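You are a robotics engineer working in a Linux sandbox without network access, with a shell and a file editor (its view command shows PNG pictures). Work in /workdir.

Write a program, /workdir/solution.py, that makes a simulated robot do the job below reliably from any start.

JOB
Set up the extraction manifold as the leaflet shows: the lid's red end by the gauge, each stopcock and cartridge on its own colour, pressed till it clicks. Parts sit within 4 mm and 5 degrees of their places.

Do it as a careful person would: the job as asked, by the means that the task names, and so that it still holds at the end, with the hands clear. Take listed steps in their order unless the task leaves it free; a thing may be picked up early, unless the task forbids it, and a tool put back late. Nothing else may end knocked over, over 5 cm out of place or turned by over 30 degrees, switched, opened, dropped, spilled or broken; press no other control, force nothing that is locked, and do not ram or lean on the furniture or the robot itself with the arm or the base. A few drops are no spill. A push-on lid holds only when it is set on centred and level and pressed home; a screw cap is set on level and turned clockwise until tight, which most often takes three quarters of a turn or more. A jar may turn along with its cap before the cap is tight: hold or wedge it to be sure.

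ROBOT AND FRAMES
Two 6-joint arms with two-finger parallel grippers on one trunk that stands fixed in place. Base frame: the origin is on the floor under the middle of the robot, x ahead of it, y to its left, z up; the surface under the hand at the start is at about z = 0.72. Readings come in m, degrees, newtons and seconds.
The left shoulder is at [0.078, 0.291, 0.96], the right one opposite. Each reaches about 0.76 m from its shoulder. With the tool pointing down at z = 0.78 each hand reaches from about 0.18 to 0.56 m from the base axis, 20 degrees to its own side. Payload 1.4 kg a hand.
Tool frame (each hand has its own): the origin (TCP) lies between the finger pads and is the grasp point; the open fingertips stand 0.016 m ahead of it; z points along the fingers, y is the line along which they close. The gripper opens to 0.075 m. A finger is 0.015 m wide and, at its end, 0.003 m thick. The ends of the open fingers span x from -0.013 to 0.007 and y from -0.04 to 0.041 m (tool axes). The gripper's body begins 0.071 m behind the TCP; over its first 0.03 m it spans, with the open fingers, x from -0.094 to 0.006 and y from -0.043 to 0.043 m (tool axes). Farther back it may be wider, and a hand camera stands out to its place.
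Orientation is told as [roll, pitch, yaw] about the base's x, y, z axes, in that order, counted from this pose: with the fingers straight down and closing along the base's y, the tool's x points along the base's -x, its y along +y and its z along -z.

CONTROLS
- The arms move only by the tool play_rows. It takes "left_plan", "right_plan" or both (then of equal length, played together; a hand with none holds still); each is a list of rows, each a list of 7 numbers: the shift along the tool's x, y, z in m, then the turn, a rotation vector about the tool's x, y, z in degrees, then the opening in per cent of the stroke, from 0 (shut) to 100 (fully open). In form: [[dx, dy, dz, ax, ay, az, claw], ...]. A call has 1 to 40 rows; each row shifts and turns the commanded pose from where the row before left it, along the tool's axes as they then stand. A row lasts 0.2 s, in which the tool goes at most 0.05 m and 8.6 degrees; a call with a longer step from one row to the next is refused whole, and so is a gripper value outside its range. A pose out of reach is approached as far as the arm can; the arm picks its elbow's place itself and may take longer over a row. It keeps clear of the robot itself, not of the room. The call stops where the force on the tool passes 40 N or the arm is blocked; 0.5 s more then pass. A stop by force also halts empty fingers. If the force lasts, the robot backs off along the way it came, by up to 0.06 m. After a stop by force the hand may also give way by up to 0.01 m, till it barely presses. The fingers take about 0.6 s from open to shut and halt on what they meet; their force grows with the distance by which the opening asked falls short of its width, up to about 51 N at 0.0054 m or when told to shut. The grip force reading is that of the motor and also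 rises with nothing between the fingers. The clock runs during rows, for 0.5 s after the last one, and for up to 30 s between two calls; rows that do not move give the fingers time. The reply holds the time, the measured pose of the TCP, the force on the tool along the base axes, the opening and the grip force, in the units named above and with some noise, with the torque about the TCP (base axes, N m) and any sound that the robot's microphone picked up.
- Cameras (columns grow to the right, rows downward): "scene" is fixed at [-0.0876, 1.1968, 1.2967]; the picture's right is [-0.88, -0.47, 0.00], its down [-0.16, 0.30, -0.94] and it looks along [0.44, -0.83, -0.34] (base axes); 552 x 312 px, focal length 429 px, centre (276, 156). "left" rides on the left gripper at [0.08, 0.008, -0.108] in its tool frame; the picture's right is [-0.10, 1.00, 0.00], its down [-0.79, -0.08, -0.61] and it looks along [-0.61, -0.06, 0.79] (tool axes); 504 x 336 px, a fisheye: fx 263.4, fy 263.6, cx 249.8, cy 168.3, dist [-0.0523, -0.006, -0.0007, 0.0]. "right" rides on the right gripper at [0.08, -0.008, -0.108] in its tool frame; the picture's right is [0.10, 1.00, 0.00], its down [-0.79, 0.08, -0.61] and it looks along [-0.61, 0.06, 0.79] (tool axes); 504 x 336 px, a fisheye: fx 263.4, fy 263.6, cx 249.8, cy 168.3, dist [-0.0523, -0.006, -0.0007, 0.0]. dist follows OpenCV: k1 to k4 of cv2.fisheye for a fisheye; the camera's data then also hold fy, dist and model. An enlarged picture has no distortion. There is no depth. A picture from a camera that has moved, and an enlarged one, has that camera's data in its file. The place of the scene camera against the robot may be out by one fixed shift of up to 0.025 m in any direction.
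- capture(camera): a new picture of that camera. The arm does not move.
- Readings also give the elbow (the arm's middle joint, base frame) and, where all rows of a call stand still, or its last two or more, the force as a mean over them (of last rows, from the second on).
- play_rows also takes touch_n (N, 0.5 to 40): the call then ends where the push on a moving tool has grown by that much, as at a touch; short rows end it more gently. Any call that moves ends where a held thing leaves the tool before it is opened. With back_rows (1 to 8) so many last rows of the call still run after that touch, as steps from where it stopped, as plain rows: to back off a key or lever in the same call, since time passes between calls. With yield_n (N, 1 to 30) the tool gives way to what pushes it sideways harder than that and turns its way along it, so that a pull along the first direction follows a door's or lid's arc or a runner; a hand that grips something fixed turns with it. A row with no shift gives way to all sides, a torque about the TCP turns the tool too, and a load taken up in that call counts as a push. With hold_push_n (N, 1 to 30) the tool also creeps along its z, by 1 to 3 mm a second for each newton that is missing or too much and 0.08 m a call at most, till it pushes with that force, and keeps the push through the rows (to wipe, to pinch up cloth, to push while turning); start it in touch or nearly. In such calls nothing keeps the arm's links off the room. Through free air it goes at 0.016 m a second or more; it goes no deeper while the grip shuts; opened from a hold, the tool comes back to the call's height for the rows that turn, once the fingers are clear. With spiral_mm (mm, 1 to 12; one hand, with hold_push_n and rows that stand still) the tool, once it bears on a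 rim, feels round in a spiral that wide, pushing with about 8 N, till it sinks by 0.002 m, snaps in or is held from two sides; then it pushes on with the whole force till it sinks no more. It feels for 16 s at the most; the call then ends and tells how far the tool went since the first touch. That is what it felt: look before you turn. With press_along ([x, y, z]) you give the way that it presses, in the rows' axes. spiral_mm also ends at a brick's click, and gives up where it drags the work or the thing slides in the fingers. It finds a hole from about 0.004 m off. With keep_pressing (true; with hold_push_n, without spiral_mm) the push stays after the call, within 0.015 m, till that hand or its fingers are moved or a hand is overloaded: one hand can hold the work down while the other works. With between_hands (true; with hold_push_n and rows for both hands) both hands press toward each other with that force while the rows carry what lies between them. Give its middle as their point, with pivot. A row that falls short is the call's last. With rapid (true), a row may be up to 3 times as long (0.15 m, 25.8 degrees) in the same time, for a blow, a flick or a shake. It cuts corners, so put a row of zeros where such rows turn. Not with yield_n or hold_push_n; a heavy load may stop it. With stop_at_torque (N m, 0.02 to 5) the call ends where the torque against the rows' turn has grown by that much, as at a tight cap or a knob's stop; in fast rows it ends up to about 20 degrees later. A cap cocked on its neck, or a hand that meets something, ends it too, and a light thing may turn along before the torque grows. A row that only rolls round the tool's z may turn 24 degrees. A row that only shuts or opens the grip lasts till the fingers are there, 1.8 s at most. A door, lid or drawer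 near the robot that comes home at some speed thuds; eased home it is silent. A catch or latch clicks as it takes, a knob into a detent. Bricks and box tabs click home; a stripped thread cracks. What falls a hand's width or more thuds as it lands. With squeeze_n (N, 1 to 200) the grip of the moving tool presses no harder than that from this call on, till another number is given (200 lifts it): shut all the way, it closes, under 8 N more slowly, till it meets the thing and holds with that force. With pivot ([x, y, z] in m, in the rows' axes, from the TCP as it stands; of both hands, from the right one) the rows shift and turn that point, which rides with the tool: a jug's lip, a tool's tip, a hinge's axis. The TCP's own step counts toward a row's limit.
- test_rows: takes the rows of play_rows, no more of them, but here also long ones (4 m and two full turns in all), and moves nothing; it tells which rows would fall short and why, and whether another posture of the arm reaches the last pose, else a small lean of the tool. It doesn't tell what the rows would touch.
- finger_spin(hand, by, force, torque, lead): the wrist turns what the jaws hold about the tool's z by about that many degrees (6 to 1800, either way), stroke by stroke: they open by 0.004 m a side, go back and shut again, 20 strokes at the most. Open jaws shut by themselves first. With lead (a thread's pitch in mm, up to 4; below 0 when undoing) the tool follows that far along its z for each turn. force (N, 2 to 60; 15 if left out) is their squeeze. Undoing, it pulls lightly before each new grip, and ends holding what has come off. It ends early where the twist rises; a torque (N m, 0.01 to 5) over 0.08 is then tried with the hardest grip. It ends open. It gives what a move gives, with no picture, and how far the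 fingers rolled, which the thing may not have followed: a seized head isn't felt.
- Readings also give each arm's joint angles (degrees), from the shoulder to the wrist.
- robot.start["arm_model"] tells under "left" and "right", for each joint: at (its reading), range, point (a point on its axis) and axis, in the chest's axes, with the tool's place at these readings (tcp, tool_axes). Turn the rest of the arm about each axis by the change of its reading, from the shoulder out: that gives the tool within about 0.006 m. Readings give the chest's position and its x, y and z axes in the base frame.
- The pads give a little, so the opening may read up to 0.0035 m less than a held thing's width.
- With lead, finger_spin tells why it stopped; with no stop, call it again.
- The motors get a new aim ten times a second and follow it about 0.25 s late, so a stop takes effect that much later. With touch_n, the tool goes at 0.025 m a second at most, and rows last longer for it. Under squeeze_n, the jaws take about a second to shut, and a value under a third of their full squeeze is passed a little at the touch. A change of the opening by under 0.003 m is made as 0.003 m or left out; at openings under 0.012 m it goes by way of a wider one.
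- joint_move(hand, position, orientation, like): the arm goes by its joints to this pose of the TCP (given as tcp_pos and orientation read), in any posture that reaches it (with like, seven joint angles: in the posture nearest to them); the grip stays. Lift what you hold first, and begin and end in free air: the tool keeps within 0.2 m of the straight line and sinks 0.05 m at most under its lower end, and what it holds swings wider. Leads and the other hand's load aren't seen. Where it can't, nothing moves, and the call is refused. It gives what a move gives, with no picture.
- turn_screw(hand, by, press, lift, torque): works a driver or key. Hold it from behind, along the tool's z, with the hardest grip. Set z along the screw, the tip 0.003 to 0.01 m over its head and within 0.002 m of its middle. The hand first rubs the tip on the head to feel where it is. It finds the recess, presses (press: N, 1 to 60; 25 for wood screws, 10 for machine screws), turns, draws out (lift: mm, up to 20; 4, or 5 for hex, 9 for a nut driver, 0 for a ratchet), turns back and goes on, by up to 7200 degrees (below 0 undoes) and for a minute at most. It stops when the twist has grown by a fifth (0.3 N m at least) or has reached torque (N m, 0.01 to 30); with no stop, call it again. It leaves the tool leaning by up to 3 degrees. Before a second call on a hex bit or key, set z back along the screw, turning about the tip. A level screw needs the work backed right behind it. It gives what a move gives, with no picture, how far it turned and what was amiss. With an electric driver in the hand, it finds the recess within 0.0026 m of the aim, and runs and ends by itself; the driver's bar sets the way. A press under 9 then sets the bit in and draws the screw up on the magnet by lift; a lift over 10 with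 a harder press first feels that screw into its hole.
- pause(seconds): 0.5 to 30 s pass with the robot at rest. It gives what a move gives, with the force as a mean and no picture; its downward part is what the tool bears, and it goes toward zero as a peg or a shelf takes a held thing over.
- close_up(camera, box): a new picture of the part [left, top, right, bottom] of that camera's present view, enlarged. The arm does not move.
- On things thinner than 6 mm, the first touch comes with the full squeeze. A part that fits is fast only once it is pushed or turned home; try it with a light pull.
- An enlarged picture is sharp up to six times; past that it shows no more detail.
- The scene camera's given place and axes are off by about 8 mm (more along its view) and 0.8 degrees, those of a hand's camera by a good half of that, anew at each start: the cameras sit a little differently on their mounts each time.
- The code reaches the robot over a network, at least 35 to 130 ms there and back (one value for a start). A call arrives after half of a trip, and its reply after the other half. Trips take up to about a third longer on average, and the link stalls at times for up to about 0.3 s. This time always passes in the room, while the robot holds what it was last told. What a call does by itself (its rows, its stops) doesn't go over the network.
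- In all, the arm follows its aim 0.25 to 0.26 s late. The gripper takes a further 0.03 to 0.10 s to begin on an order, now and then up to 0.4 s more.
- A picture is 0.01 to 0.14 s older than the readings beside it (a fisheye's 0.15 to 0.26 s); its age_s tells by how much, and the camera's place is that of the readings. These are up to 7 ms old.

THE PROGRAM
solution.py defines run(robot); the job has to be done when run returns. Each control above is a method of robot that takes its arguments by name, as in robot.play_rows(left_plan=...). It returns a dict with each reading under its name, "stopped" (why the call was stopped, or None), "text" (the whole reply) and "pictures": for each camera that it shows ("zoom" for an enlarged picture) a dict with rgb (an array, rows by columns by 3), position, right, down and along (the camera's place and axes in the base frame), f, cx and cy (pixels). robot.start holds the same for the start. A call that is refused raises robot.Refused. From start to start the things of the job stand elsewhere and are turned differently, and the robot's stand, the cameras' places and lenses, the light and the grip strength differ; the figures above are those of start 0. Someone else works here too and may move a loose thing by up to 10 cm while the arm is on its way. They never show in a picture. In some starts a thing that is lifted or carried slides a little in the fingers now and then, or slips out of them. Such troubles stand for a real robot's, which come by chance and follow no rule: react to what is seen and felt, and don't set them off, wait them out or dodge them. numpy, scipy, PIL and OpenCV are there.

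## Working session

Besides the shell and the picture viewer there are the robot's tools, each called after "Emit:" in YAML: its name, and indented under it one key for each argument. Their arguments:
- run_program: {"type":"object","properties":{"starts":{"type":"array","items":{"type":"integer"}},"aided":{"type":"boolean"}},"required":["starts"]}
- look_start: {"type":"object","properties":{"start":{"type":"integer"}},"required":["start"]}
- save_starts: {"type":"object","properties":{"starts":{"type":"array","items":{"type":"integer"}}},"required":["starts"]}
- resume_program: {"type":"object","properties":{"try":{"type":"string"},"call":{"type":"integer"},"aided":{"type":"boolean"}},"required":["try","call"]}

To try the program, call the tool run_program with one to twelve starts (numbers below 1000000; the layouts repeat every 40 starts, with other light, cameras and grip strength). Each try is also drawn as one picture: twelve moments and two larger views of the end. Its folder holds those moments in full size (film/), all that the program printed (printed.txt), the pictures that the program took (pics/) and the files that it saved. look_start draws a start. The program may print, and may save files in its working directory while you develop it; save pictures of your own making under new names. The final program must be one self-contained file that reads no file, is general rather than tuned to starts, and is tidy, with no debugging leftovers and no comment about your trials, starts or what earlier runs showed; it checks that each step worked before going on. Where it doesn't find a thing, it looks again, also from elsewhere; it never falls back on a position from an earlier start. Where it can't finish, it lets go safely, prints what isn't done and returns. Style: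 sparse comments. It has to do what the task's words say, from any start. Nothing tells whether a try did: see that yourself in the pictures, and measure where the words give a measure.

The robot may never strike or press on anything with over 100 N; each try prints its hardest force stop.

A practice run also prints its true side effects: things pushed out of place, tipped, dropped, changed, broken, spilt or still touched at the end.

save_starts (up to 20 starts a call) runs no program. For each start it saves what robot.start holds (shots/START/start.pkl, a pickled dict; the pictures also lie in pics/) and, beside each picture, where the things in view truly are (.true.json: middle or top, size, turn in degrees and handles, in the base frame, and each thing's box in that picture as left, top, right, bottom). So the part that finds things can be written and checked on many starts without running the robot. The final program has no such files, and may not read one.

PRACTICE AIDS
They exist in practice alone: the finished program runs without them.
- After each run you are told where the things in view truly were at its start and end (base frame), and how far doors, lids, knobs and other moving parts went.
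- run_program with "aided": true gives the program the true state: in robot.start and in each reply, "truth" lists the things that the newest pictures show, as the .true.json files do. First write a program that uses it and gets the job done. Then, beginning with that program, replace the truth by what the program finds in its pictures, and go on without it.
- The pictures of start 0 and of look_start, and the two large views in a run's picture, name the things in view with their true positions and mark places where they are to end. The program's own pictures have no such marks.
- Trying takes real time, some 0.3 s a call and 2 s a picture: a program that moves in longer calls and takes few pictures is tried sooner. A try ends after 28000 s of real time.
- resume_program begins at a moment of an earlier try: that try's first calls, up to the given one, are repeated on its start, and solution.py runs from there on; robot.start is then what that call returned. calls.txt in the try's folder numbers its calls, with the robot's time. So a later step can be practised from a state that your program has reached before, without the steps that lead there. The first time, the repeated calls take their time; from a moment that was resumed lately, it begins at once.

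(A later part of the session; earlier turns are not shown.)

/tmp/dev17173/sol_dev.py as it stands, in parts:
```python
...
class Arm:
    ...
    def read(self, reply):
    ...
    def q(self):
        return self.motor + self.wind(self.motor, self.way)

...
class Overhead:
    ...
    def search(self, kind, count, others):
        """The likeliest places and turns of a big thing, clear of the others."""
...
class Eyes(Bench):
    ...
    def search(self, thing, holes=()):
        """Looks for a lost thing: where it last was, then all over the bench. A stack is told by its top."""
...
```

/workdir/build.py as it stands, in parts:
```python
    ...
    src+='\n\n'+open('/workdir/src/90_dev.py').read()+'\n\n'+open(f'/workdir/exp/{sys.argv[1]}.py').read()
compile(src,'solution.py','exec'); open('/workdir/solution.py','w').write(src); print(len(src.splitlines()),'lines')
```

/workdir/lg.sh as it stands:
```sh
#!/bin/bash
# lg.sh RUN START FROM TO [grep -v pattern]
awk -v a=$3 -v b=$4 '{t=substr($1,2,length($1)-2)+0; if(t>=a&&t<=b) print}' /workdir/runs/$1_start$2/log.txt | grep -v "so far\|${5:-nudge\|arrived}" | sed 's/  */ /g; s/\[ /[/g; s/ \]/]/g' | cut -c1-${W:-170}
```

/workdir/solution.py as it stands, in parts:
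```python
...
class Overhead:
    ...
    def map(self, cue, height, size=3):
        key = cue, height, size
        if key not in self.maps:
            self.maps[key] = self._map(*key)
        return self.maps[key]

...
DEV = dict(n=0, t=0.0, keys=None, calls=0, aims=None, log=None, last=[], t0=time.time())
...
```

```bash
cd /workdir; python3 - <<'E'
import glob,re,collections
C=collections.defaultdict(collections.Counter)
for f in sorted(glob.glob('runs/0[23][0-9]_start*/log.txt')):
    if int(f[5:8])<28: continue
    seq=None; helper=None
    L=open(f).read().splitlines()
    for i,l in enumerate(L):
        m=re.search(r'sight (\w+ )?(vial|stopcock|cartridge) q[\d.]+ (\S+)',l)
        if m: helper='/' in m.group(3)
        m=re.search(r'PECK (\w+) (\w+)( rack)? (\d+)',l)
        if m:
            k=(m.group(1),m.group(2)+(m.group(3) or ''),'helper' if helper else 'alone'); n=int(m.group(4))
            C[k][n]+=1
for k in sorted(C):
    c=C[k]; print(k,[c[i] for i in range(12)])
E
./lg.sh 034 63 1519 1830 "travel|arrived|nudge|dipped|watch|urged" | cut -c1-170 | grep -v beside | head -70
```

```text
('cartridge', 'cartridge rack', 'alone') [22, 2, 0, 0, 0, 0, 0, 0, 0, 0, 0, 0]
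('cartridge', 'cartridge rack', 'helper') [11, 0, 0, 0, 0, 0, 0, 0, 0, 0, 0, 0]
('cartridge', 'stopcock', 'alone') [32, 6, 5, 1, 1, 1, 1, 1, 1, 1, 1, 1]
('cartridge', 'stopcock', 'helper') [251, 19, 3, 3, 3, 3, 2, 2, 2, 1, 1, 1]
('stopcock', 'lid', 'alone') [5, 0, 0, 0, 0, 0, 0, 0, 0, 0, 0, 0]
('stopcock', 'lid', 'helper') [499, 66, 16, 11, 4, 4, 1, 1, 1, 1, 1, 1]
('stopcock', 'stopcock rack', 'alone') [3, 1, 0, 0, 0, 0, 0, 0, 0, 0, 0, 0]
('stopcock', 'stopcock rack', 'helper') [38, 4, 1, 1, 1, 1, 1, 1, 0, 0, 0, 0]
('vial', 'carrier', 'helper') [289, 11, 4, 3, 3, 3, 1, 1, 1, 1, 1, 1]
[1519] CHECKPOINT purple cartridge call 966 cpu 123 wall 3275
[1519] == red cartridge 0 5
[1519] STUCK the red cartridge can't be reached
[1519] == yellow cartridge 0 5
[1519] STUCK the yellow cartridge can't be reached
[1519] == red cartridge 4 6.5
[1519] STUCK the red cartridge can't be reached
[1519] travel right 29 [25.74 56.28 66.85 31.86 73.58 -90.51]
[1532] arrived [-0.09 0.4 -0.72 0. -0.03 0.06]
[1532] fit179 spot cartridge rack q0.72 [-3.23 0.31 0.34] [-0.28 -0.59 -0.4]
[1541] urged 0 2.738 -2.596
[1543] urged 0 6.034 0.8701
[1544] urged 0 7.054 1.309
[1545] urged 1.5 8.88 1.007
[1546] urged 3 14.7 2.06
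[1548] urged 1.5 15.73 3.068
[1549] urged 3 16.57 2.499
[1550] urged 4.5 17.25 2.164
[1551] urged 6 19.78 1.372
[1553] urged 4.5 18.83 2.144
[1554] urged 6 21.21 1.467
[1555] urged 4.5 20.31 2.089
[1556] urged 6 21.26 1.344
[1558] urged 7.5 23.04 1.077
[1559] SAYS stopped in row 3 (right hand): the arm was blocked (hand on something outside); the commanded pose is now the measured one
[1559] anchored right True [0.15 -0.09 0.31 -0.5 -0.2 0.07]
[1559] anchored left True [-0.02 -0.04 -0.21 -0.33 -0.1 0.04]
[1559] urged 9 26.45 6.131
[1562] urged 7.5 31.39 2.434
[1562] shoved cartridge rack [-0.96 0.29 0.04] 0.025 0.003 [-28.71 11.13 3.36] 0.8628
[1565] watch right -0.7463
[1565] travel right 8 [39.28 51.48 53.87 61.42 101.19 -104.18]
[1568] arrived [0.07 -0.13 0.55 -0.61 -0.39 -0.28]
[1568] watch right -0.3972
[1568] travel right 6 [57.13 51.94 60.22 63.12 118.73 -103.81]
[1570] arrived [0.68 0.2 -0.18 -0.17 -0.27 0.32]
[1570] watch right -0.2114
[1570] travel right 13 [36.85 41.3 67.56 60.96 96.46 -45.18]
[1574] arrived [0.01 0.2 0.49 -0.63 0.07 0.2]
[1574] fit180 search cartridge rack q0.81 0.73/169 0.85/167 0.87/175 [10.49 1.76 -0.05] [-0.83 -1.63 -0.28]
[1574] leg right 4.294 tilt -60 [8.73 1.15 52.23] w0.015 to red stopcock [0.33 0.2 0.88]
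[1574] travel right 7 [24.97 72.26 35.31 51.92 71.41 -32.65]
[1579] arrived [-0.3 0.87 -2.08 0.47 -0.16 -0.04]
[1579] fit181 spot red cartridge q0.78 [-18.65 15.53 0.22] [0.32 0.3 9.44]
[1579] fit182 rack cartridge rack q0.73 [0.1 -0.03 -0.79] [0.06 0.15 0.16]
[1579] STUCK the red cartridge can't be reached
[1579] travel right 7 [16.99 62.9 58.19 43.13 47.45 -66.63]
[1590] arrived [-0.04 0.32 0.06 -0.49 0.28 -0.04]
[1590] fit184 spot red cartridge q0.63 [-3.43 1.52 0.9] [0.15 -0.05 -0.13]
[1590] fit185 rack cartridge rack q0.66 [-0.36 -1.5 0.42] [0.02 0.06 -0.09]
[1601] shoved red cartridge [0.17 0.98 0.] 0.06 0.005 [15.8 62.68 4.45] inf
[1603] watch left -0.95
[1603] travel left 12 [8.59 63.81 34.87 69.48 65.61 104.64]
[1609] arrived [0.43 0.07 -0.76 -1.01 0.26 0.27]
[1609] watch left -0.3637
[1609] travel right 14 [25. -22. 112. 75. 90. 0.]
[1613] arrived [-0.26 -0.71 0.84 -0.83 -0.07 -0.49]
[1613] travel left 33 [31.53 29.31 90.91 38.78 98.73 -81.08]
[1624] arrived [-0.27 0.13 0.48 -0.25 -0.34 -0.17]
[1624] watch right -0.4222
[1624] travel left 14 [25. -22. 112. 75. 90. 0.]
[1628] arrived [0.09 -0.06 -0.44 0.05 -0.06 -0.09]
[1628] travel right 18 [8.98 57.87 61.29 52.82 46.99 91.21]
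[1632] arrived [0.01 -0.06 0.72 -0.61 0.25 -0.11]
[1632] fit186 search red cartridge q0.50 0.21/15 0.31/15 0.70/47 [-12.79 -50.26 -0.9] [-5.29 -18.05 4.42]
[1632] STUCK the red cartridge can't be reached
[1632] travel right 26 [18.45 60.73 62.92 39.3 47.86 -64.73]
[1641] arrived [0.05 0.05 0.44 -0.42 0.05 0.07]
[1641] fit187 spot red cartridge q0.59 [-4.99 2.4 1.29] [-0.1 0.01 -0.43]
[1641] fit188 rack cartridge rack q0.70 [-0.97 0.37 -0.48] [-0.18 -0.1 0.14]
```

```bash
cd /workdir; grep -n "reply" src/20_arm.py | head -20; python3 build.py final; python3 -m pyflakes solution.py 2>&1 | head; cat > lint.py <<'E'
import ast,re,collections
src=open('/workdir/solution.py').read(); T=ast.parse(src)
words=collections.Counter(re.findall(r'[A-Za-z_]\w*',re.sub(r'(?s)""".*?"""|#[^\n]*','',src)))
for n in ast.walk(T):
    if isinstance(n,(ast.FunctionDef,ast.ClassDef)) and words[n.name]<2 and not n.name.startswith('__'): print('unused def',n.name)
    if isinstance(n,(ast.Import,ast.ImportFrom)):
        for a in n.names:
            if words[(a.asname or a.name).split('.')[0]]<2: print('unused import',a.name)
    if isinstance(n,ast.FunctionDef):
        st={x.id for x in ast.walk(n) if isinstance(x,ast.Name) and isinstance(x.ctx,ast.Store)}|{a.arg for a in n.args.args}
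        ld={x.id for x in ast.walk(n) if isinstance(x,ast.Name) and isinstance(x.ctx,ast.Load)}
        u=st-ld-{'_','self'}
        if u: print('unused local',n.name,u)
for n in T.body:
    if isinstance(n,ast.Assign):
        for x in ast.walk(n):
            if isinstance(x,ast.Name) and isinstance(x.ctx,ast.Store) and x.id.isupper() and words[x.id]<2: print('unused const',x.id)
st={x.attr for x in ast.walk(T) if isinstance(x,ast.Attribute) and isinstance(x.ctx,ast.Store)}
ld={x.attr for x in ast.walk(T) if isinstance(x,ast.Attribute) and isinstance(x.ctx,ast.Load)}
print('attrs never read',st-ld)
print('longest line',max(map(len,src.splitlines())), 'over 140:',sum(len(l)>140 for l in src.splitlines()))
print([l.strip() for l in src.splitlines() if re.search(r'note|DEV|pickle|open\(|truth|debug|trial|print\(',l)])
E
python3 lint.py
```

```text
15:def read_pose(reply, side):
16:    roll, pitch, yaw = np.array(reply[side + "_orientation"]) * DEG
17:    return pose(turn(2, yaw) @ turn(1, pitch) @ turn(0, roll) @ DOWN, reply[side + "_tcp_pos"])
40:    def read(self, reply):
41:        self.reply, side = reply, self.side
42:        q = np.array(reply[side + "_joint angles"])[[0, 1, 3, 4, 5, 6]] * DEG
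44:        miss = np.array(reply[side + "_tcp_pos"]) - fk(side, q)[:3, 3]
46:        self.gap = reply[side + "_finger_gap"]
47:        sounds = re.findall("snap|click|pop", reply["text"])
67:            self.adrift = bool(self.reply["stopped"])
290:        reply = one.robot.play_rows(**{arm.side + "_plan": (rows[first:] + [[0] * 6 + [arm.claw]] * count)[:count]
293:            arm.read(reply)
294:            arm.adrift |= bool(reply["stopped"]) or f"{arm.side} hand out of reach" in reply["text"]
295:        note_reply(reply, plans)
297:            if arm.adrift and (reply["stopped"] or first + count == length):
302:        if reply["stopped"]:
303:            return reply["stopped"]
3000 lines
python3.13: No module named pyflakes
unused import field
unused local on_bench {'thing'}
unused local upright {'thing'}
unused def tilt_of
unused local contact {'kind'}
unused def run
unused local check_seat {'miss'}
attrs never read set()
longest line 165 over 140: 7
['"""Takes note that hereabouts the tool is off by this much."""', 'trials = np.tile(leaders, (count // 6, 1)) + shrink * DRAWS[:count]', 'changes = motion(trials @ spread.T, group[0].centre)', 'score = sum(o.agreement(changes, blur) for o in outlines) / (sum(map(len, outlines)) + 30) - 0.004 * norm(trials) ** 2', 'leaders = trials[np.argsort(-score)[:6]]', '"""Takes note of parts that have come to lie beside this one."""', 'print("The manifold is set up." if home else "All parts are on, but the lid is not seen to lie level in the tank.")', 'print(f"Stopped ({trouble}). Steps not done: {\', \'.join(steps)}.")']
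```

```bash
cd /workdir; cat src/10_base.py | head -120; sed -n 1,205p src/20_arm.py
```

```text
"""Sets up the extraction manifold: carrier, vials, lid, stopcocks, cartridges."""
import math
import os
import re
from contextlib import suppress
from copy import copy
from dataclasses import dataclass, field, replace
from functools import cache, cached_property
from itertools import combinations, product

os.environ.setdefault("OPENBLAS_NUM_THREADS", "1")

import cv2
import numpy as np
from numpy.linalg import inv

cv2.setNumThreads(1)

DEG = math.pi / 180
EX, EY, EZ = np.eye(3)
TABLE = 0.72
SIDES = {"left": 1, "right": -1}


class Failed(Exception):
    """A step did not work out."""


class Stuck(Failed):
    """There is no point in trying the step again just now."""


# ---------------------------------------------------------------- geometry

def norm(v):
    return np.sqrt((np.asarray(v) ** 2).sum(-1))


def unit(v):
    return np.asarray(v) / (norm(v)[..., None] + 1e-12)


def cross(a, b):
    a, b = np.asarray(a), np.asarray(b)
    return np.stack([a[..., 1] * b[..., 2] - a[..., 2] * b[..., 1],
                     a[..., 2] * b[..., 0] - a[..., 0] * b[..., 2],
                     a[..., 0] * b[..., 1] - a[..., 1] * b[..., 0]], -1)


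def skew(v):
    return cross(np.eye(3), np.asarray(v)[..., None, :])


def wrap(angle):
    return (angle + math.pi) % (2 * math.pi) - math.pi


def turn(axis, angle):
    """Rotation about axis 0, 1 or 2; the angle may be an array."""
    i, j = (axis + 1) % 3, (axis + 2) % 3
    R = np.zeros(np.shape(angle) + (3, 3))
    R[..., axis, axis] = 1
    R[..., i, i] = R[..., j, j] = np.cos(angle)
    R[..., j, i] = np.sin(angle)
    R[..., i, j] = -R[..., j, i]
    return R


def rot(vector):
    K, angle = skew(vector), norm(vector)[..., None, None] / math.pi
    return np.eye(3) + np.sinc(angle) * K + np.sinc(angle / 2) ** 2 / 2 * K @ K


def rotvec(R):
    v = np.array([R[2, 1] - R[1, 2], R[0, 2] - R[2, 0], R[1, 0] - R[0, 1]]) / 2
    sine, cosine = norm(v), (np.trace(R) - 1) / 2
    if sine < 1e-4 and cosine < 0:
        return cv2.Rodrigues(np.ascontiguousarray(R))[0].ravel()
    return v * (math.atan2(sine, cosine) / (sine + 1e-15))


def pose(R=None, p=(0, 0, 0)):
    R, p = np.eye(3) if R is None else R, np.asarray(p, float)
    T = np.zeros(np.broadcast_shapes(R.shape[:-2], p.shape[:-1]) + (4, 4))
    T[..., :3, :3], T[..., :3, 3], T[..., 3, 3] = R, p, 1
    return T


def flat(x, y, z, yaw):
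    return pose(turn(2, yaw), (x, y, z))


def apply(T, points):
    return np.asarray(points) @ T[:3, :3].T + T[:3, 3]


def shifted(T, shift):
    return pose(T[..., :3, :3], T[..., :3, 3] + shift)


def turned(T, vector, about):
    R = rot(vector)
    return pose(R @ T[:3, :3], about + R @ (T[:3, 3] - about))


def motion(twist, about):
    """The rigid motion with this shift of a point and this turn round it."""
    R = rot(twist[..., 3:])
    return pose(R, about + twist[..., :3] - R @ about)


def twist_of(change, about):
    return np.r_[apply(change, about) - about, rotvec(change[:3, :3])]


def yaw_of(T):
    return math.atan2(T[1, 0], T[0, 0])


def spin_between(a, b):
# ------------------------------------------------------------------ the arms

SAG = np.array([0, 0.05, 0.07, 0.2, 0.3, 0]) * DEG
LASH = np.array([0.12, 0.05, 0.03, 0.07, 0.1, 0.16]) * DEG
LOADED_LASH = np.array([0, 0.04, 0.0, 0.13, 0.08, 0.07]) * DEG
DRAG = np.array([0.3, 0.3, 0.4, 0.55, 0.72, 0.52]) * DEG
DRAG_PER_NM = np.array([0, 0.11, 0.11, 0.45, 0.3, 0]) * DEG
# How far a nudge of each joint tends to go wrong: going on, and turning back.
SCATTER = np.array([[0.06, 0.2, 0.2, 0.06, 0.06, 0.07], [0.2, 0.35, 0.35, 0.14, 0.14, 0.15]]) * DEG
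NUDGES = [list(joints) for count in range(1, 6) for joints in combinations((0, 2, 3, 4, 5), count)]
STROKE = 0.075
LEAN = turned(np.eye(4), (0, -1.1 * DEG, 0), np.array([0.28, 0, TABLE]))


def read_pose(reply, side):
    roll, pitch, yaw = np.array(reply[side + "_orientation"]) * DEG
    return pose(turn(2, yaw) @ turn(1, pitch) @ turn(0, roll) @ DOWN, reply[side + "_tcp_pos"])


class Arm:
    """One soft arm. Callers deal in true poses; offsets, sag and friction are made up for here."""

    def __init__(self, robot, side):
        self.robot, self.side = robot, side
        self.offset, self.base, self.bias = np.zeros(6), LEAN, np.zeros(3)
        self.claw, self.way = 100.0, np.zeros(6)
        self.held, self.grasp, self.width, self.weight, self.clicked = None, np.eye(4), 0.0, 0.0, False
        # Lag of each joint behind its command: (drag + drag per N m * load) * way + bias.
        self.lag = np.stack([DRAG, DRAG_PER_NM, np.zeros(6)], 1)
        self.lag_cov = np.array([np.diag([0.25 * DEG, 0.3 * k + 1e-6, 0.3 * DEG]) ** 2 for k in DRAG_PER_NM])
        self.read(robot.start)
        self.other, self.adrift, self.upsets = None, True, []
        self.aim, self.aim_pose = self.motor, read_pose(robot.start, side)
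        picture = robot.start["pictures"][side]
        self.mount = inv(read_pose(robot.start, side)) @ picture_pose(picture)
        self.lens, self.cast = Lens(picture), np.ones(3, np.float32)

    # -- where it is

    def read(self, reply):
        self.reply, side = reply, self.side
        q = np.array(reply[side + "_joint angles"])[[0, 1, 3, 4, 5, 6]] * DEG
        J = jacobian(side, q)[:3]
        miss = np.array(reply[side + "_tcp_pos"]) - fk(side, q)[:3, 3]
        self.motor = q + J.T @ np.linalg.solve(J @ J.T + 0.05 * np.eye(3), miss)
        self.gap = reply[side + "_finger_gap"]
        sounds = re.findall("snap|click|pop", reply["text"])
        self.clicked = sounds[-1] != "pop" if sounds else self.clicked
        self.correct(0)

    def correct(self, shift):
        """Takes note that hereabouts the tool is off by this much."""
        self.base, self.bias = shifted(self.base, shift), self.bias + shift
        if self.held:
            self.held.pose = self.tool @ inv(self.grasp)

    def anchor(self):
        """At the start and after a stop the command isn't known exactly, so it is set anew."""
        q = self.motor if self.motor[2] > 20 * DEG else ik(self.side, fk(self.side, self.motor))[0]
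        self.aim = q + self.lead(q, 0 * self.way)
        self.aim_pose = fk(self.side, self.aim)
        R = self.aim_pose[:3, :3] @ DOWN
        angles = np.arctan2((R[2, 1], -R[2, 0], R[1, 0]), (R[2, 2], norm(R[:2, 0]), R[0, 0])) / DEG
        with suppress(self.robot.Refused):
            self.read(self.robot.joint_move(hand=self.side, position=self.aim_pose[:3, 3].tolist(), orientation=angles.tolist(),
                                            like=np.insert(q / DEG, 2, 0).tolist()))
            self.adrift = bool(self.reply["stopped"])
        note("anchored", self.side, not self.adrift, (self.aim - self.motor) / DEG)

    def wind(self, q, way):
        """How far the links stand from the motors."""
        torque = gravity_torque(self.side, q)
        return self.offset + SAG * torque + LOADED_LASH * np.tanh(torque / 0.05) - LASH * way

    @property
    def q(self):
        return self.motor + self.wind(self.motor, self.way)

    @property
    def tool(self):
        return self.fk(self.q)

    def fk(self, q):
        return self.base @ fk(self.side, q)

    def ik(self, T):
        return ik(self.side, inv(self.base) @ T)

    def jacobian(self, q, point):
        return np.kron(np.eye(2), self.base[:3, :3]) @ jacobian(self.side, q, point)

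    # -- what it holds

    def hold(self, thing, place):
        self.held, thing.pose, self.grasp = thing, place, inv(place) @ self.tool

    @property
    def tip(self):
        """The held thing's lower end in the tool frame."""
        return inv(self.grasp)[:3, 3]

    @property
    def emptied(self):
        return self.claw == 0 and self.gap < max(self.width - 0.005, 0.0012)

    def tool_for(self, station, height):
        return shifted(station.pose, height * EZ) @ self.grasp

    def set_gap(self, gap):
        self.claw = float(np.clip(100 * gap / STROKE, 0, 100))

    def grip(self, gap, rows):
        self.set_gap(gap)
        self.send([self.aim] * rows)

    # -- friction

    def _lag_terms(self, q, way):
        load = abs(gravity_torque(self.side, q))
        return np.stack([way, way * load, np.ones_like(load)], -1)

    def lead(self, q, way):
        """How far the command must lie beyond the motors to move them this way."""
        borne = self.weight * self.jacobian(q, self.tip)[..., 2, :] / STIFFNESS if self.weight else 0
        return (self._lag_terms(q, way) * self.lag).sum(-1) + borne

    def command(self, q, way):
        return q - self.wind(q, way) + self.lead(q, way)

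    @property
    def stray(self):
        """How the present lag differs from the expected one."""
        return self.aim - self.motor - self.lead(self.motor, self.way)

    def learn(self, before):
        moved = (self.motor - before) * self.way > 0.3 * DEG
        terms, miss = self._lag_terms(self.motor, self.way), self.stray
        for j in np.flatnonzero(moved & (abs(miss) < 1.2 * DEG) & (not self.weight)):
            self.lag_cov[j][2, 2] += (0.03 * DEG) ** 2
            spread = self.lag_cov[j] @ terms[j]
            gain = spread / (terms[j] @ spread + (0.2 * DEG) ** 2)
            self.lag[j] += gain * miss[j]
            self.lag_cov[j] -= np.outer(gain, spread)

    def aims_for(self, path):
        """Commands that make the links follow these joint angles; joints that needn't move are eased."""
        path, ways = np.array(path), []
        here, way = self.q, self.way.copy()
        for k, q in enumerate(path):
            soon = path[min(k + 2, len(path) - 1)] - here
            way = np.where(abs(soon) > 0.1 * DEG, np.sign(soon), way)
            here = np.where((q - here) * way > 0, q, here)
            ways.append(way)
        still = (abs(path - self.q) <= 0.1 * DEG).all(0)
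        slack = self.motor + self.lead(self.motor, 0 * way)
        eased = slack + np.clip((self.aim - slack) / 2, -DRAG, DRAG)
        self.way = way
        return np.where(still, eased, self.command(path, np.array(ways)))

    # -- moving

    def rows(self, aims):
        """Rows of play_rows that lead through these commanded joint angles."""
        rows, ahead = [], [np.clip(aim, LOW + [0, 0, 18 * DEG, 0, 0, 0], HIGH) for aim in aims]
        while ahead:
            T = fk(self.side, ahead[0])
            step = inv(self.aim_pose) @ T
            shift, spin = step[:3, 3], rotvec(step[:3, :3]) / DEG
            if norm(shift) > 0.049 or norm(spin) > 8.5:
                ahead.insert(0, (self.aim + ahead[0]) / 2)
            else:
                rows.append([*shift.tolist(), *spin.tolist(), self.claw])
                self.aim, self.aim_pose = ahead.pop(0), T
        return rows

    def send(self, aims):
        note_aims(self, aims)
        if abs(np.diff([self.aim, *aims], axis=0)).max() > 30 * DEG:
            raise Failed("a pose is out of the arm's reach")
        return play({self: self.rows(aims)})

    def follow(self, path, free=True):
        before = self.motor
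        stopped = self.send(self.aims_for([*path] + [path[-1]] * (2 if free else 1)))
        if free and not stopped:
            self.learn(before)
        return stopped

    def joint_path(self, goal, start, pace):
        T = fk(self.side, np.linspace(start, goal, 9))
        steps = inv(T[:-1]) @ T[1:]
        need = max(norm(steps[:, :3, 3]).max() / 0.04, max(norm(rotvec(s[:3, :3])) for s in steps) / (7 * DEG))
        return list(np.linspace(start, goal, int(8 * need / pace) + 2)[1:])

    def glide(self, goal, step=0.01, free=True):
        """Moves the tool along a straight line."""
        start = self.tool
        twist = twist_of(goal @ inv(start), start[:3, 3])
        count = int(max(norm(twist[:3]) / step, norm(twist[3:]) / (4 * DEG))) + 1
        poses = motion(np.linspace(0, 1, count + 1)[1:, None] * twist, start[:3, 3]) @ start
        return self.follow(self.ik(poses)[0], free)

    def rise(self, height, step=0.008, free=False):
        return self.glide(shifted(self.tool, height * EZ), step, free)
```

```bash
cd /workdir; grep -n -B2 -A6 "def on_bench\|def upright(thing" src/[0-8]*.py | head -60; awk 'length>135 {print FILENAME": "FNR": "$0}' src/[0-8]*.py | grep -v "note"; cat ed.py; grep -n "tilt_of" src/*.py *.py | cut -c1-80 | head
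```

```text
src/50_find.py-120-
src/50_find.py-121-
src/50_find.py:122:def on_bench(thing):
src/50_find.py-123-    return spread_matrix((0.02, 0.02, 0.003), (0.002, 0.002, 0.2))
src/50_find.py-124-
src/50_find.py-125-
src/50_find.py:126:def upright(thing):
src/50_find.py-127-    return spread_matrix((0.003, 0.003, 0.001), (0.03, 0.03, 1))
src/50_find.py-128-
src/50_find.py-129-
src/50_find.py-130-def lying(thing):
src/50_find.py-131-    return spread_matrix((0.001, 0.01, 0.01), (0.3, 0.01, 0.6), frame_along(thing.axis, EZ))
src/50_find.py-132-
src/35_shapes.py: 122:                     curves.append((k, 2 * size[axis], lambda t, n=axis, a=a, b=b: np.roll([1.9 * t - 0.95, a + 0 * t, b + 0 * t], n, 0)))
src/50_find.py: 140:         ends = [best_fit([Thing(kind, found.thing.pose @ flat(0, 0, 0, yaw))], overhead.views, others, on_bench, 0.004, 8) for yaw in (0, math.pi)]
src/50_find.py: 147:     scores = [score for view in found.views for o in outlines_of([found.thing], view, [], 0.002) for score in o.scores()[(o.k > 0) & (o.k < 4)]]
src/60_space.py: 18:         spheres += [(x, jaw * r, z, 1.4 * r - 0.0004, jaw) for x in np.linspace(finger_back(z) + r, 0.006 - r, count) for jaw in (1, -1)]
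src/60_space.py: 45:         points = [(x, y, 0.012, 0.014) for x in np.linspace(-1, 1, 11) * (length / 2 - 0.01) for y in np.array([-1, 0, 1]) * (width / 2 - 0.01)]
src/60_space.py: 59:         tube(DARK, r, z - r, z + r, x=x, y=y) for (x, y, z), r in zip(1000 * centres[0, big], 1000 * radii[big] + np.where(np.flatnonzero(big) < len(HAND), 20, 45))]
src/60_space.py: 106:             near = np.flatnonzero((low[2] < most[2]) & (low[0] < most[0]) & (high[0] > least[0]) & (low[1] < most[1]) & (high[1] > least[1]))
src/60_space.py: 165:         np.arange(0, 360, 15) * DEG, np.array([15, 25, 35, 50, 65, 80]) * DEG, np.arange(0, 360, 30) * DEG, (0.2, 0.27, 0.35, 0.45)))).T
src/64_routes.py: 49:     return np.roll([visit_costs(arm, thing.kind, grips_for(thing.kind), Station(None, here, thing.depth), space, 0.3) for arm in arms], -roll, 2)
src/70_bench.py: 31:         fixtures = [t for t in self.others(thing) if t.kind in SIGNS and t.kind not in WEIGHT and thing.kind in LYING and not thing.host]
src/70_bench.py: 39:         return next((t for t in self.others(part) if not t.upright and not part.upright and (inside(t, part) or inside(part, t))), None)
src/75_hands.py: 6: PECKS = [np.zeros(3)] * 2 + [radius * heading(angle * DEG) for radius, angles in ((1.3, (0, 180, 60, 240, 120, 300)), (2.5, (30, 210, 90, 270)))
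def sub(f,a,b,n=1):
    f='/workdir/src/'+f if not f.startswith('/') else f
    import glob; f=glob.glob(f+'*')[0]
    s=open(f).read(); assert a in s,(f,a); open(f,'w').write(s.replace(a,b) if n==0 else s.replace(a,b,n))
def between(f,a,b,new):
    import glob; f=glob.glob(('/workdir/src/'+f if not f.startswith('/') else f)+'*')[0]
    s=open(f).read(); i=s.index(a); j=s.index(b,i+len(a)) if b else len(s); open(f,'w').write(s[:i]+new+s[j:])
src/62_grips.py:33:def tilt_of(grasp):
src/90_dev.py:21:    note("leg", leg.arm.side, leg.cost, "tilt", tilt_of(leg.gra
scatter.py:22:    return P.min(),round(tilt_of(G.pose[g])/DEG),G.width[g]
solution.py:1585:def tilt_of(grasp):
t122.py:6:    leg=J.plan(t,J.goals(t),0,5+k); print(leg.cost,leg.arm.side,tilt_o
t133.py:21:    try: J.show_handle(arm); print('none',tilt_of(arm.grasp)/DEG,f)
t59.py:2:kind=sys.argv[1]; G=grips_for(kind); tl=np.array([round(tilt_of(g)/DEG)
t73.py:8:    C=np.array([visit_costs(a,'carrier',G,g,sp)[:,0] for a in J.arms]);
```

```bash
cd /workdir; cat src/64_routes.py
```

```text
# ------------------------------------------------- routes from a thing's place to its goal

RELAY = 3.0
# How far a round part may roll when it is let go or pushed.
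ROLLING = 0.05
# Heights at which a fingertip catches behind the bar of a big thing.
HOOKS = {"lid": (0.018, 0.025, 0.028), "carrier": (0.055,)}
CHANCE = np.random.default_rng(1)


@dataclass
class Shove:
    """A push with the shut fingertips, from a pose just behind the thing, and what a pick would cost after it."""
    cost: float
    thing: Thing
    arm: Arm
    start: np.ndarray
    way: np.ndarray
    length: float


@dataclass
class Leg:
    """One pick and one put."""
    cost: float
    arm: Arm
    grasp: np.ndarray
    width: float
    station: Station


def squared(place):
    """A round part's pose without its turn about its axis, and that turn in steps."""
    R = frame_along(place[:3, 2], EX if place[2, 2] > 0.7 else EZ)
    return pose(R, place[:3, 3]), round(yaw_of(R.T @ place[:3, :3]) / (2 * math.pi) * TURNS)


@cache
def own_costs(kind):
    """What each grip costs in itself, at each turn about the thing's axis."""
    grips = grips_for(kind)
    foul = kind in LYING and fouls(kind, grips.spins @ grips.pose[:, None], grips.width[:, None])
    return np.where(foul, np.inf, grips.cost[:, None])


def pick_costs(thing, arms, space):
    """What it costs each arm to get each grip on the thing where it is."""
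    here, roll = squared(thing.pose) if thing.kind in LYING else (thing.pose, 0)
    return np.roll([visit_costs(arm, thing.kind, grips_for(thing.kind), Station(None, here, thing.depth), space, 0.3) for arm in arms], -roll, 2)


def easiest_pick(thing, arms, space):
    return (own_costs(thing.kind) + pick_costs(thing, arms, space)).min()


def route(thing, goals, relays, arms, space, whim=0.0, limit=np.inf):
    """The first leg of the cheapest way to a goal; relays() gives places to set the thing down between.

    Whim adds that much chance to the costs, so that a grip that failed is not tried for ever.
    No pick may cost more than the limit, the grip's own cost apart."""
    kind, grips, own = thing.kind, grips_for(thing.kind), own_costs(thing.kind)
    turns = len(grips.spins)

    def afford(costs):
        return np.where(costs < limit + whim, costs, np.inf)

    picks = own + afford(pick_costs(thing, arms, space)) + whim * CHANCE.random((len(arms), *own.shape))
    if not np.isfinite(picks).any():
        return None

    def table(station):
        return np.array([visit_costs(arm, kind, grips, station, space) for arm in arms])

    tables = [table(goal) for goal in goals]
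    puts = [goal.cost + (t.min(-1, keepdims=True) + 0 * own.clip(0, 1) if goal.free_turn else t) for goal, t in zip(goals, tables)]
    stations = list(goals)
    if np.min(np.array(puts) + picks) > np.min(picks) + RELAY + 1:
        stops = [(s, t) for s in relays() for t in [table(s)] if np.isfinite(t).any()]
        shift = (np.arange(turns) + np.arange(turns)[:, None]) % turns
        for _ in range(2):
            onward = own + np.min(puts, 0)
            puts, stations = puts[:len(goals)], list(goals)
            for station, t in stops:
                # What it costs to get on from the relay, for each turn that the thing may be left in.
                rolled = t[..., shift]
                value = (afford(rolled) + onward[:, :, None]).min((0, 1, 3))
                if np.isfinite(value).any():
                    puts.append(RELAY + station.cost + (rolled + value[:, None]).min(2))
                    stations.append(replace(station, cost=np.minimum(value - value.min(), 5)))
    total = np.array(puts) + picks
    s, a, g, f = np.unravel_index(total.argmin(), total.shape)
    if np.isfinite(total.min()):
        return Leg(total.min(), arms[a], grips.spins[f] @ grips.pose[g], grips.width[g], stations[s])
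    return None


def free_spots(thing, space, count):
    """Places on the bench, well apart, where the thing could lie clear of everything."""
    spheres = load_spheres(thing, np.eye(4))
    grid = product(np.arange(0.29, 0.66, 0.025), np.arange(-0.35, 0.4, 0.025), np.arange(0, 360, 30) * DEG)
    if thing.kind in LYING:
        places = np.array([squared(laid(thing.kind, 0, *spot, 0, TABLE).pose)[0] for spot in grid])
    else:
        places = np.array([flat(x, y, TABLE, yaw) for x, y, yaw in grid])
    centres = spheres[:, :3] @ places[:, :3, :3].transpose(0, 2, 1) + places[:, None, :3, 3]
    room = space.room(centres, spheres[:, 3], 0 if thing.kind in LYING else 0.015)
    for roll in (-ROLLING, ROLLING) if thing.kind in LYING else ():
        room[space.footing(centres + roll * places[:, None, :3, 1]) < 0] = 0
    middles = centres.mean(1)
    worth = np.where(room > 0.012, 6 * room - norm(middles[:, :2] - (0.35, 0)), -np.inf)
    spots = []
    for _ in range(count):
        k = worth.argmax()
        if np.isfinite(worth[k]):
            spots.append(Station(None, places[k], 0, 30 * (0.035 - room[k])))
            alike = (places[:, :3, :3] * places[k, :3, :3]).sum((1, 2)) > 2.9
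            worth[alike & (norm(middles - middles[k]) < 0.07)] = -np.inf
    return spots


def pusher(stack, spot, shift, heights, arms, space):
    """The arm that best pushes a stack of things at this spot, and its pose with the shut fingertips just behind it; or None."""
    thing, own, way = stack[0], Space([t.hull for t in stack]), unit(shift)
    azimuth, tilt, roll, behind, height = np.array(list(product(
        np.arange(0, 360, 30) * DEG, np.arange(0, 61, 15) * DEG, np.arange(0, 360, 30) * DEG,
        (0.016, 0.022, 0.029, 0.037, 0.047), heights))).T
    R = turn(2, azimuth) @ turn(1, -tilt) @ turn(2, roll) @ DOWN
    places = spot - behind[:, None] * way - R @ TIP_CORNERS.mean(0)
    places[:, 2] = (thing.at()[2] if thing.kind in HOOKS else thing.corners[:, 2].min()) + height - (R[:, 2] @ TIP_CORNERS.T).min(1)
    starts, costs = pose(R, places), tilt + 40 * behind + 50 * height + np.maximum(-R[:, :, 2] @ way, 0)
    least, chosen = np.inf, None
    for arm in arms:
        q, slack = reachable(arm, np.array([shifted(starts, step) for step in (0 * EZ, shift, 0.025 * EZ)]))
        fit = np.flatnonzero((slack.min(0) > 0) & (np.ptp(q, axis=0).max(1) < 0.9))
        if len(fit):
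            (first, radii), (last, _) = (arm_spheres(arm, postures[fit], 0) for postures in q[:2])
            clear = np.min([space.clearance(first, radii), space.clearance(last, radii), headroom(first, radii) + 0.004], 0)
            tips, rest = own.clearance(first[:, :TIPS], radii[:TIPS]), own.clearance(first[:, TIPS:], radii[TIPS:])
            cost = costs[fit] + 2 * np.exp(-clear / 0.003) + 2 * np.exp(-slack.min(0)[fit] / (6 * DEG))
            cost[(clear < 0) | (tips < 0.002) | (tips > 0.013) | (rest < tips + 0.001)] = np.inf
            if cost.min() < least:
                least, chosen = cost.min(), (arm, starts[fit[cost.argmin()]])
    return chosen


def run_up(thing, arm, start, way):
    """How far the shut fingers go this way before they touch the thing."""
    steps = np.arange(0, 0.05, 0.001)
    touch = Space([thing.hull]).clearance(*arm_spheres(arm, arm.ik(shifted(start, steps[:, None] * way))[0], 0)) < 0
    return steps[touch.argmax()]


def pushed(thing, spot, shift):
    """The thing after it has been pushed so far at this spot."""
    gyration = EXTENT[thing.kind][0] / 3.6
    moment = cross(spot - thing.centre, unit(shift))[2] / gyration
    gone = shift / (1 + moment ** 2)
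    return thing.moved(motion(np.r_[gone, 0, 0, norm(gone) * moment / gyration], thing.centre))


def plan_shove(thing, arms, space):
    """The shove that brings the thing to more room or within reach, if there is one."""
    big = thing.kind in HOOKS
    spots = thing.centre + np.outer((0, -0.085, 0.085) if big else 0, thing.pose[:3, 0])
    pushes = [(spot, way) for spot in spots for way in RING if not big or abs(way @ thing.pose[:3, 1]) > 0.85]
    lengths, spheres = np.arange(5) * (0.02 if big else 0.015), load_spheres(thing, np.eye(4))
    after = np.array([[pushed(thing, spot, length * way) for length in lengths] for spot, way in pushes])
    covers = np.array([apply(t.pose, spheres[:, :3]) for t in after.flat])
    room = space.room(covers, spheres[:, 3], 0.07 if big else 0.015).reshape(after.shape)
    away = np.reshape([min(norm(t.centre - shoulder(arm.side)) for arm in arms) for t in after.flat], after.shape)
    worth = (0.5 * room if big else 6 * room - 5 * np.maximum(away - 0.55, 0)) - abs(away - 0.45) + 0.01 * CHANCE.random(room.shape)
    worth[np.minimum.accumulate(room, 1) < np.minimum(room[:, :1], 0.012 if big else 0.003) - 0.001] = -np.inf
    if not big:
        onward = covers.reshape(*after.shape, -1, 3)[:, 1:] + ROLLING * np.array([way for _, way in pushes])[:, None, None]
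        worth[:, 1:] += 5 * np.minimum(space.footing(onward) + 0.01, 0)
    picks = np.full(after.shape, np.inf)
    for i, k in np.argwhere(np.isfinite(worth[:, 1:])) + (0, 1):
        picks[i, k] = easiest_pick(after[i, k], arms, space)
    worth += 0.03 * np.maximum(8 - picks, 0)
    better = worth > worth[:, :1] + 0.012
    for i, k in np.argwhere(better)[np.argsort(-worth[better])]:
        spot, way = pushes[i]
        chosen = pusher([thing], spot, (lengths[k] + 0.004) * way, HOOKS.get(thing.kind, [0.002]), arms, space)
        if chosen:
            return Shove(picks[i, k], thing, *chosen, way, lengths[k])
    return None


def plan_clearing(stack, part, arms, space, rest):
    """Likewise for a rack or the tank that hems a part in; the rest is the space without that stack and the part."""
    thing, choices = stack[0], []
    spheres, heights = load_spheres(thing, inv(thing.pose)), (0.02, 0.035) if thing.kind == "tank" else [0.008]
    for local in EX, -EX, EY, -EY:
        way = thing.pose[:3, :3] @ local
        room = space.room(spheres[:, :3] + np.outer((0, 0.015, 0.03), way)[:, None], spheres[:, 3], 0.04)
        cost = easiest_pick(part, arms, Space([rest.solids] + [t.moved(pose(None, 0.025 * way)).hull for t in stack]))
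        if cost < 8 and room.min() > min(room[0], 0) - 0.001:
            chosen = pusher(stack, apply(thing.pose, local * (0.008 - EXTENT[thing.kind] / 2)), 0.035 * way, heights, arms, space)
            choices += [Shove(cost, thing, *chosen, way, 0.025)] if chosen else []
    return min(choices, key=lambda choice: choice.cost, default=None)
```

```bash
cd /workdir; sed -n 108,178p src/50_find.py; sed -n 116,124p src/35_shapes.py; sed -n 12,20p src/60_space.py; sed -n 40,61p src/60_space.py; sed -n 103,108p src/60_space.py; sed -n 162,167p src/60_space.py; grep -n "PECKS" src/*.py
```

```text
def best_views(thing, views, count):
    """The views that show the thing largest and from above."""
    def worth(v):
        points = apply(thing.pose, np.array(list(product((-0.5, 0, 0.5), [0], (0, 1)))) * EXTENT[thing.kind])
        away = v.eye - thing.centre
        return v.sees(v.project(points)).mean() ** 2 * min(v.lens.f[0], 600) / norm(away) * max(unit(away)[2], 0) ** 0.5
    return [v for w, v in sorted(((worth(v), v) for v in views), key=lambda pair: pair[0])[-count:] if w > 50]


def best_fit(guesses, views, others, prior, reach, count=4):
    seen = [(guess, best_views(guess, views, count)) for guess in guesses]
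    return best([fit([guess], prior(guess), shown_in, others, reach) for guess, shown_in in seen if shown_in])


def on_bench(thing):
    return spread_matrix((0.02, 0.02, 0.003), (0.002, 0.002, 0.2))


def upright(thing):
    return spread_matrix((0.003, 0.003, 0.001), (0.03, 0.03, 1))


def lying(thing):
    return spread_matrix((0.001, 0.01, 0.01), (0.3, 0.01, 0.6), frame_along(thing.axis, EZ))


def find_big(kind, overhead, others):
    found = None
    for count, place in enumerate(overhead.search(kind, 12, others)):
        if count < 4 or not found or found.quality < 0.45:
            found = best(filter(None, [found, best_fit([Thing(kind, place)], overhead.views, others, on_bench, 0.008, 6)]))
    if found and kind == "tank":
        ends = [best_fit([Thing(kind, found.thing.pose @ flat(0, 0, 0, yaw))], overhead.views, others, on_bench, 0.004, 8) for yaw in (0, math.pi)]
        found = max(filter(None, ends), key=lambda end: end.quality + 0.3 * gauge_quality(end), default=None)
    return found


def gauge_quality(found):
    """How well the tank's gauge and hose barb show where the fit has them."""
    scores = [score for view in found.views for o in outlines_of([found.thing], view, [], 0.002) for score in o.scores()[(o.k > 0) & (o.k < 4)]]
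    return sum(scores) / (len(scores) + 10)


def laid(kind, colour, x, y, yaw, roll, floor):
    """A part on its side, with the middle of its colour at x and y."""
    middle, height, slope = LYING[kind]
    R = turn(2, yaw) @ turn(1, math.pi / 2 - slope) @ turn(2, roll + math.pi)
    return Thing(kind, pose(R, (x, y, floor + height) - R[:, 2] * middle), colour)


def find_lying(kinds, colour, overhead, others):
    """Fits of parts to the patches of this colour that no known thing accounts for."""
    patches = overhead.map(AMBER if colour == UNKNOWN else colour, 9)
    found = []
    for _, x, y in sorted(overhead.peaks(cv2.GaussianBlur(patches, (0, 0), 2), 0.3), reverse=True)[:4]:
        near = (norm(overhead.xy - (x, y)) < 0.024) * np.maximum(patches - 0.25, 0)
        points, weights = overhead.xy[near > 0], near[near > 0]
        x, y = np.average(points, 0, weights)
        long = np.linalg.eigh(np.cov(points.T, aweights=weights, ddof=0))[1][:, 1]
        guesses = [laid(kind, colour, x, y, math.atan2(long[1], long[0]) + flip, roll, overhead.floor) for kind in kinds
                   for flip in (0, math.pi) for roll in ((0.5, 2.6) if kind == "stopcock" else (0,))]
        found.append(best_fit(guesses, overhead.views, others, lying, 0.005, 3))
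    return [f for f in found if f]


def find_standing(kind, colour, overhead, rack, others):
    patches = overhead.map(colour, round(1000 * (SEAT[kind] + LYING[kind][0])) + 4, 6)
    shown = {x: patches.flat[norm(overhead.xy - rack.at(x=x)[:2]).argmin()] for x in row(0.04)}
    guesses = [Thing(kind, rack.pose @ flat(x, 0, SEAT[kind], yaw), colour, rack, SUNK[kind]) for x in shown if shown[x] > 0.25
               for yaw in ((0, math.pi) if kind == "stopcock" else (0,))]
    return list(filter(None, [best_fit(guesses, overhead.views, others, upright, 0.003)]))
    def __init__(self, *groups):
        self.solids = solids = Solids.join(groups)
        curves = []
        for k, size in enumerate(solids.size):
            if not solids.round[k]:
                for axis, a, b in product(range(3), (-1, 1), (-1, 1)):
                    curves.append((k, 2 * size[axis], lambda t, n=axis, a=a, b=b: np.roll([1.9 * t - 0.95, a + 0 * t, b + 0 * t], n, 0)))
                continue
            for end in (1,) if solids.mark[k] else (-1, 1):

def hand_spheres():
    """Spheres that cover the shut hand, with a margin that grows away from the tips: x, y, z, radius, jaw."""
    spheres = []
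    for z, count in (0.015, 3), (0.011, 3), (0.006, 4), (0, 4), (-0.008, 4), (-0.018, 4), (-0.03, 4), (-0.044, 4):
        r = np.interp(-z, (-0.015, 0.012, 0.052), (0.001, 0.0033, 0.011))
        spheres += [(x, jaw * r, z, 1.4 * r - 0.0004, jaw) for x in np.linspace(finger_back(z) + r, 0.006 - r, count) for jaw in (1, -1)]
    spheres += [(x, y, -0.068, 0.022, 0) for x in (-0.08, -0.056, -0.032, -0.008) for y in (-0.028, 0, 0.028)]
    spheres += [(-0.044, 0, z, 0.04, 0) for z in (-0.105, -0.135)]
    """Spheres that cover a held thing, in the tool frame."""
    length, width, height = EXTENT[thing.kind]
    if thing.kind in LYING:
        points = [(0, 0, z, width / 2 + 0.002) for z in np.arange(width / 2, height, 0.01)]
    else:
        points = [(x, y, 0.012, 0.014) for x in np.linspace(-1, 1, 11) * (length / 2 - 0.01) for y in np.array([-1, 0, 1]) * (width / 2 - 0.01)]
    points = np.array(points)
    return np.c_[apply(inv(grasp), points[:, :3]), points[:, 3]]


def load_of(arm):
    return load_spheres(arm.held, arm.grasp) if arm.held else np.zeros((0, 4))


def arm_solids(arm, q):
    """An arm in this posture as something to be kept well away from."""
    centres, radii = arm_spheres(arm, q[None], arm.gap)
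    big = radii > 0.03
    return [solid(DARK, arm.fk(q) @ pose(None, (-0.04, 0, -0.035)), (65, 70, 60), False)] + [
        tube(DARK, r, z - r, z + r, x=x, y=y) for (x, y, z), r in zip(1000 * centres[0, big], 1000 * radii[big] + np.where(np.flatnonzero(big) < len(HAND), 20, 45))]


        for T, size, rounded in zip(self.solids.pose, self.solids.size, self.solids.round):
            size = np.array([size[:2].max(), size[:2].max(), size[2]]) if rounded else size
            least, most = T[:3, 3] - abs(T[:3, :3]) @ size, T[:3, 3] + abs(T[:3, :3]) @ size
            near = np.flatnonzero((low[2] < most[2]) & (low[0] < most[0]) & (high[0] > least[0]) & (low[1] < most[1]) & (high[1] > least[1]))
            if len(near):
                local = (P[near] - T[:3, 3]) @ T[:3, :3]
def vantages(arm, point):
    """Postures from which the hand's camera sees a point well clear of the fingers, and the camera's places."""
    azimuth, elevation, roll, away = np.array(list(product(
        np.arange(0, 360, 15) * DEG, np.array([15, 25, 35, 50, 65, 80]) * DEG, np.arange(0, 360, 30) * DEG, (0.2, 0.27, 0.35, 0.45)))).T
    R = turn(2, azimuth) @ turn(1, math.pi / 2 + elevation) @ turn(2, roll)
    eyes = point - away[:, None] * R[:, :, 2]
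src/75_hands.py:6:PECKS = [np.zeros(3)] * 2 + [radius * heading(angle * DEG) for radius, angles in ((1.3, (0, 180, 60, 240, 120, 300)), (2.5, (30, 210, 90, 270)))
src/75_hands.py:169:        for count, peck in enumerate(PECKS):
src/75_hands.py:233:        for peck in PECKS[1:8]:
```

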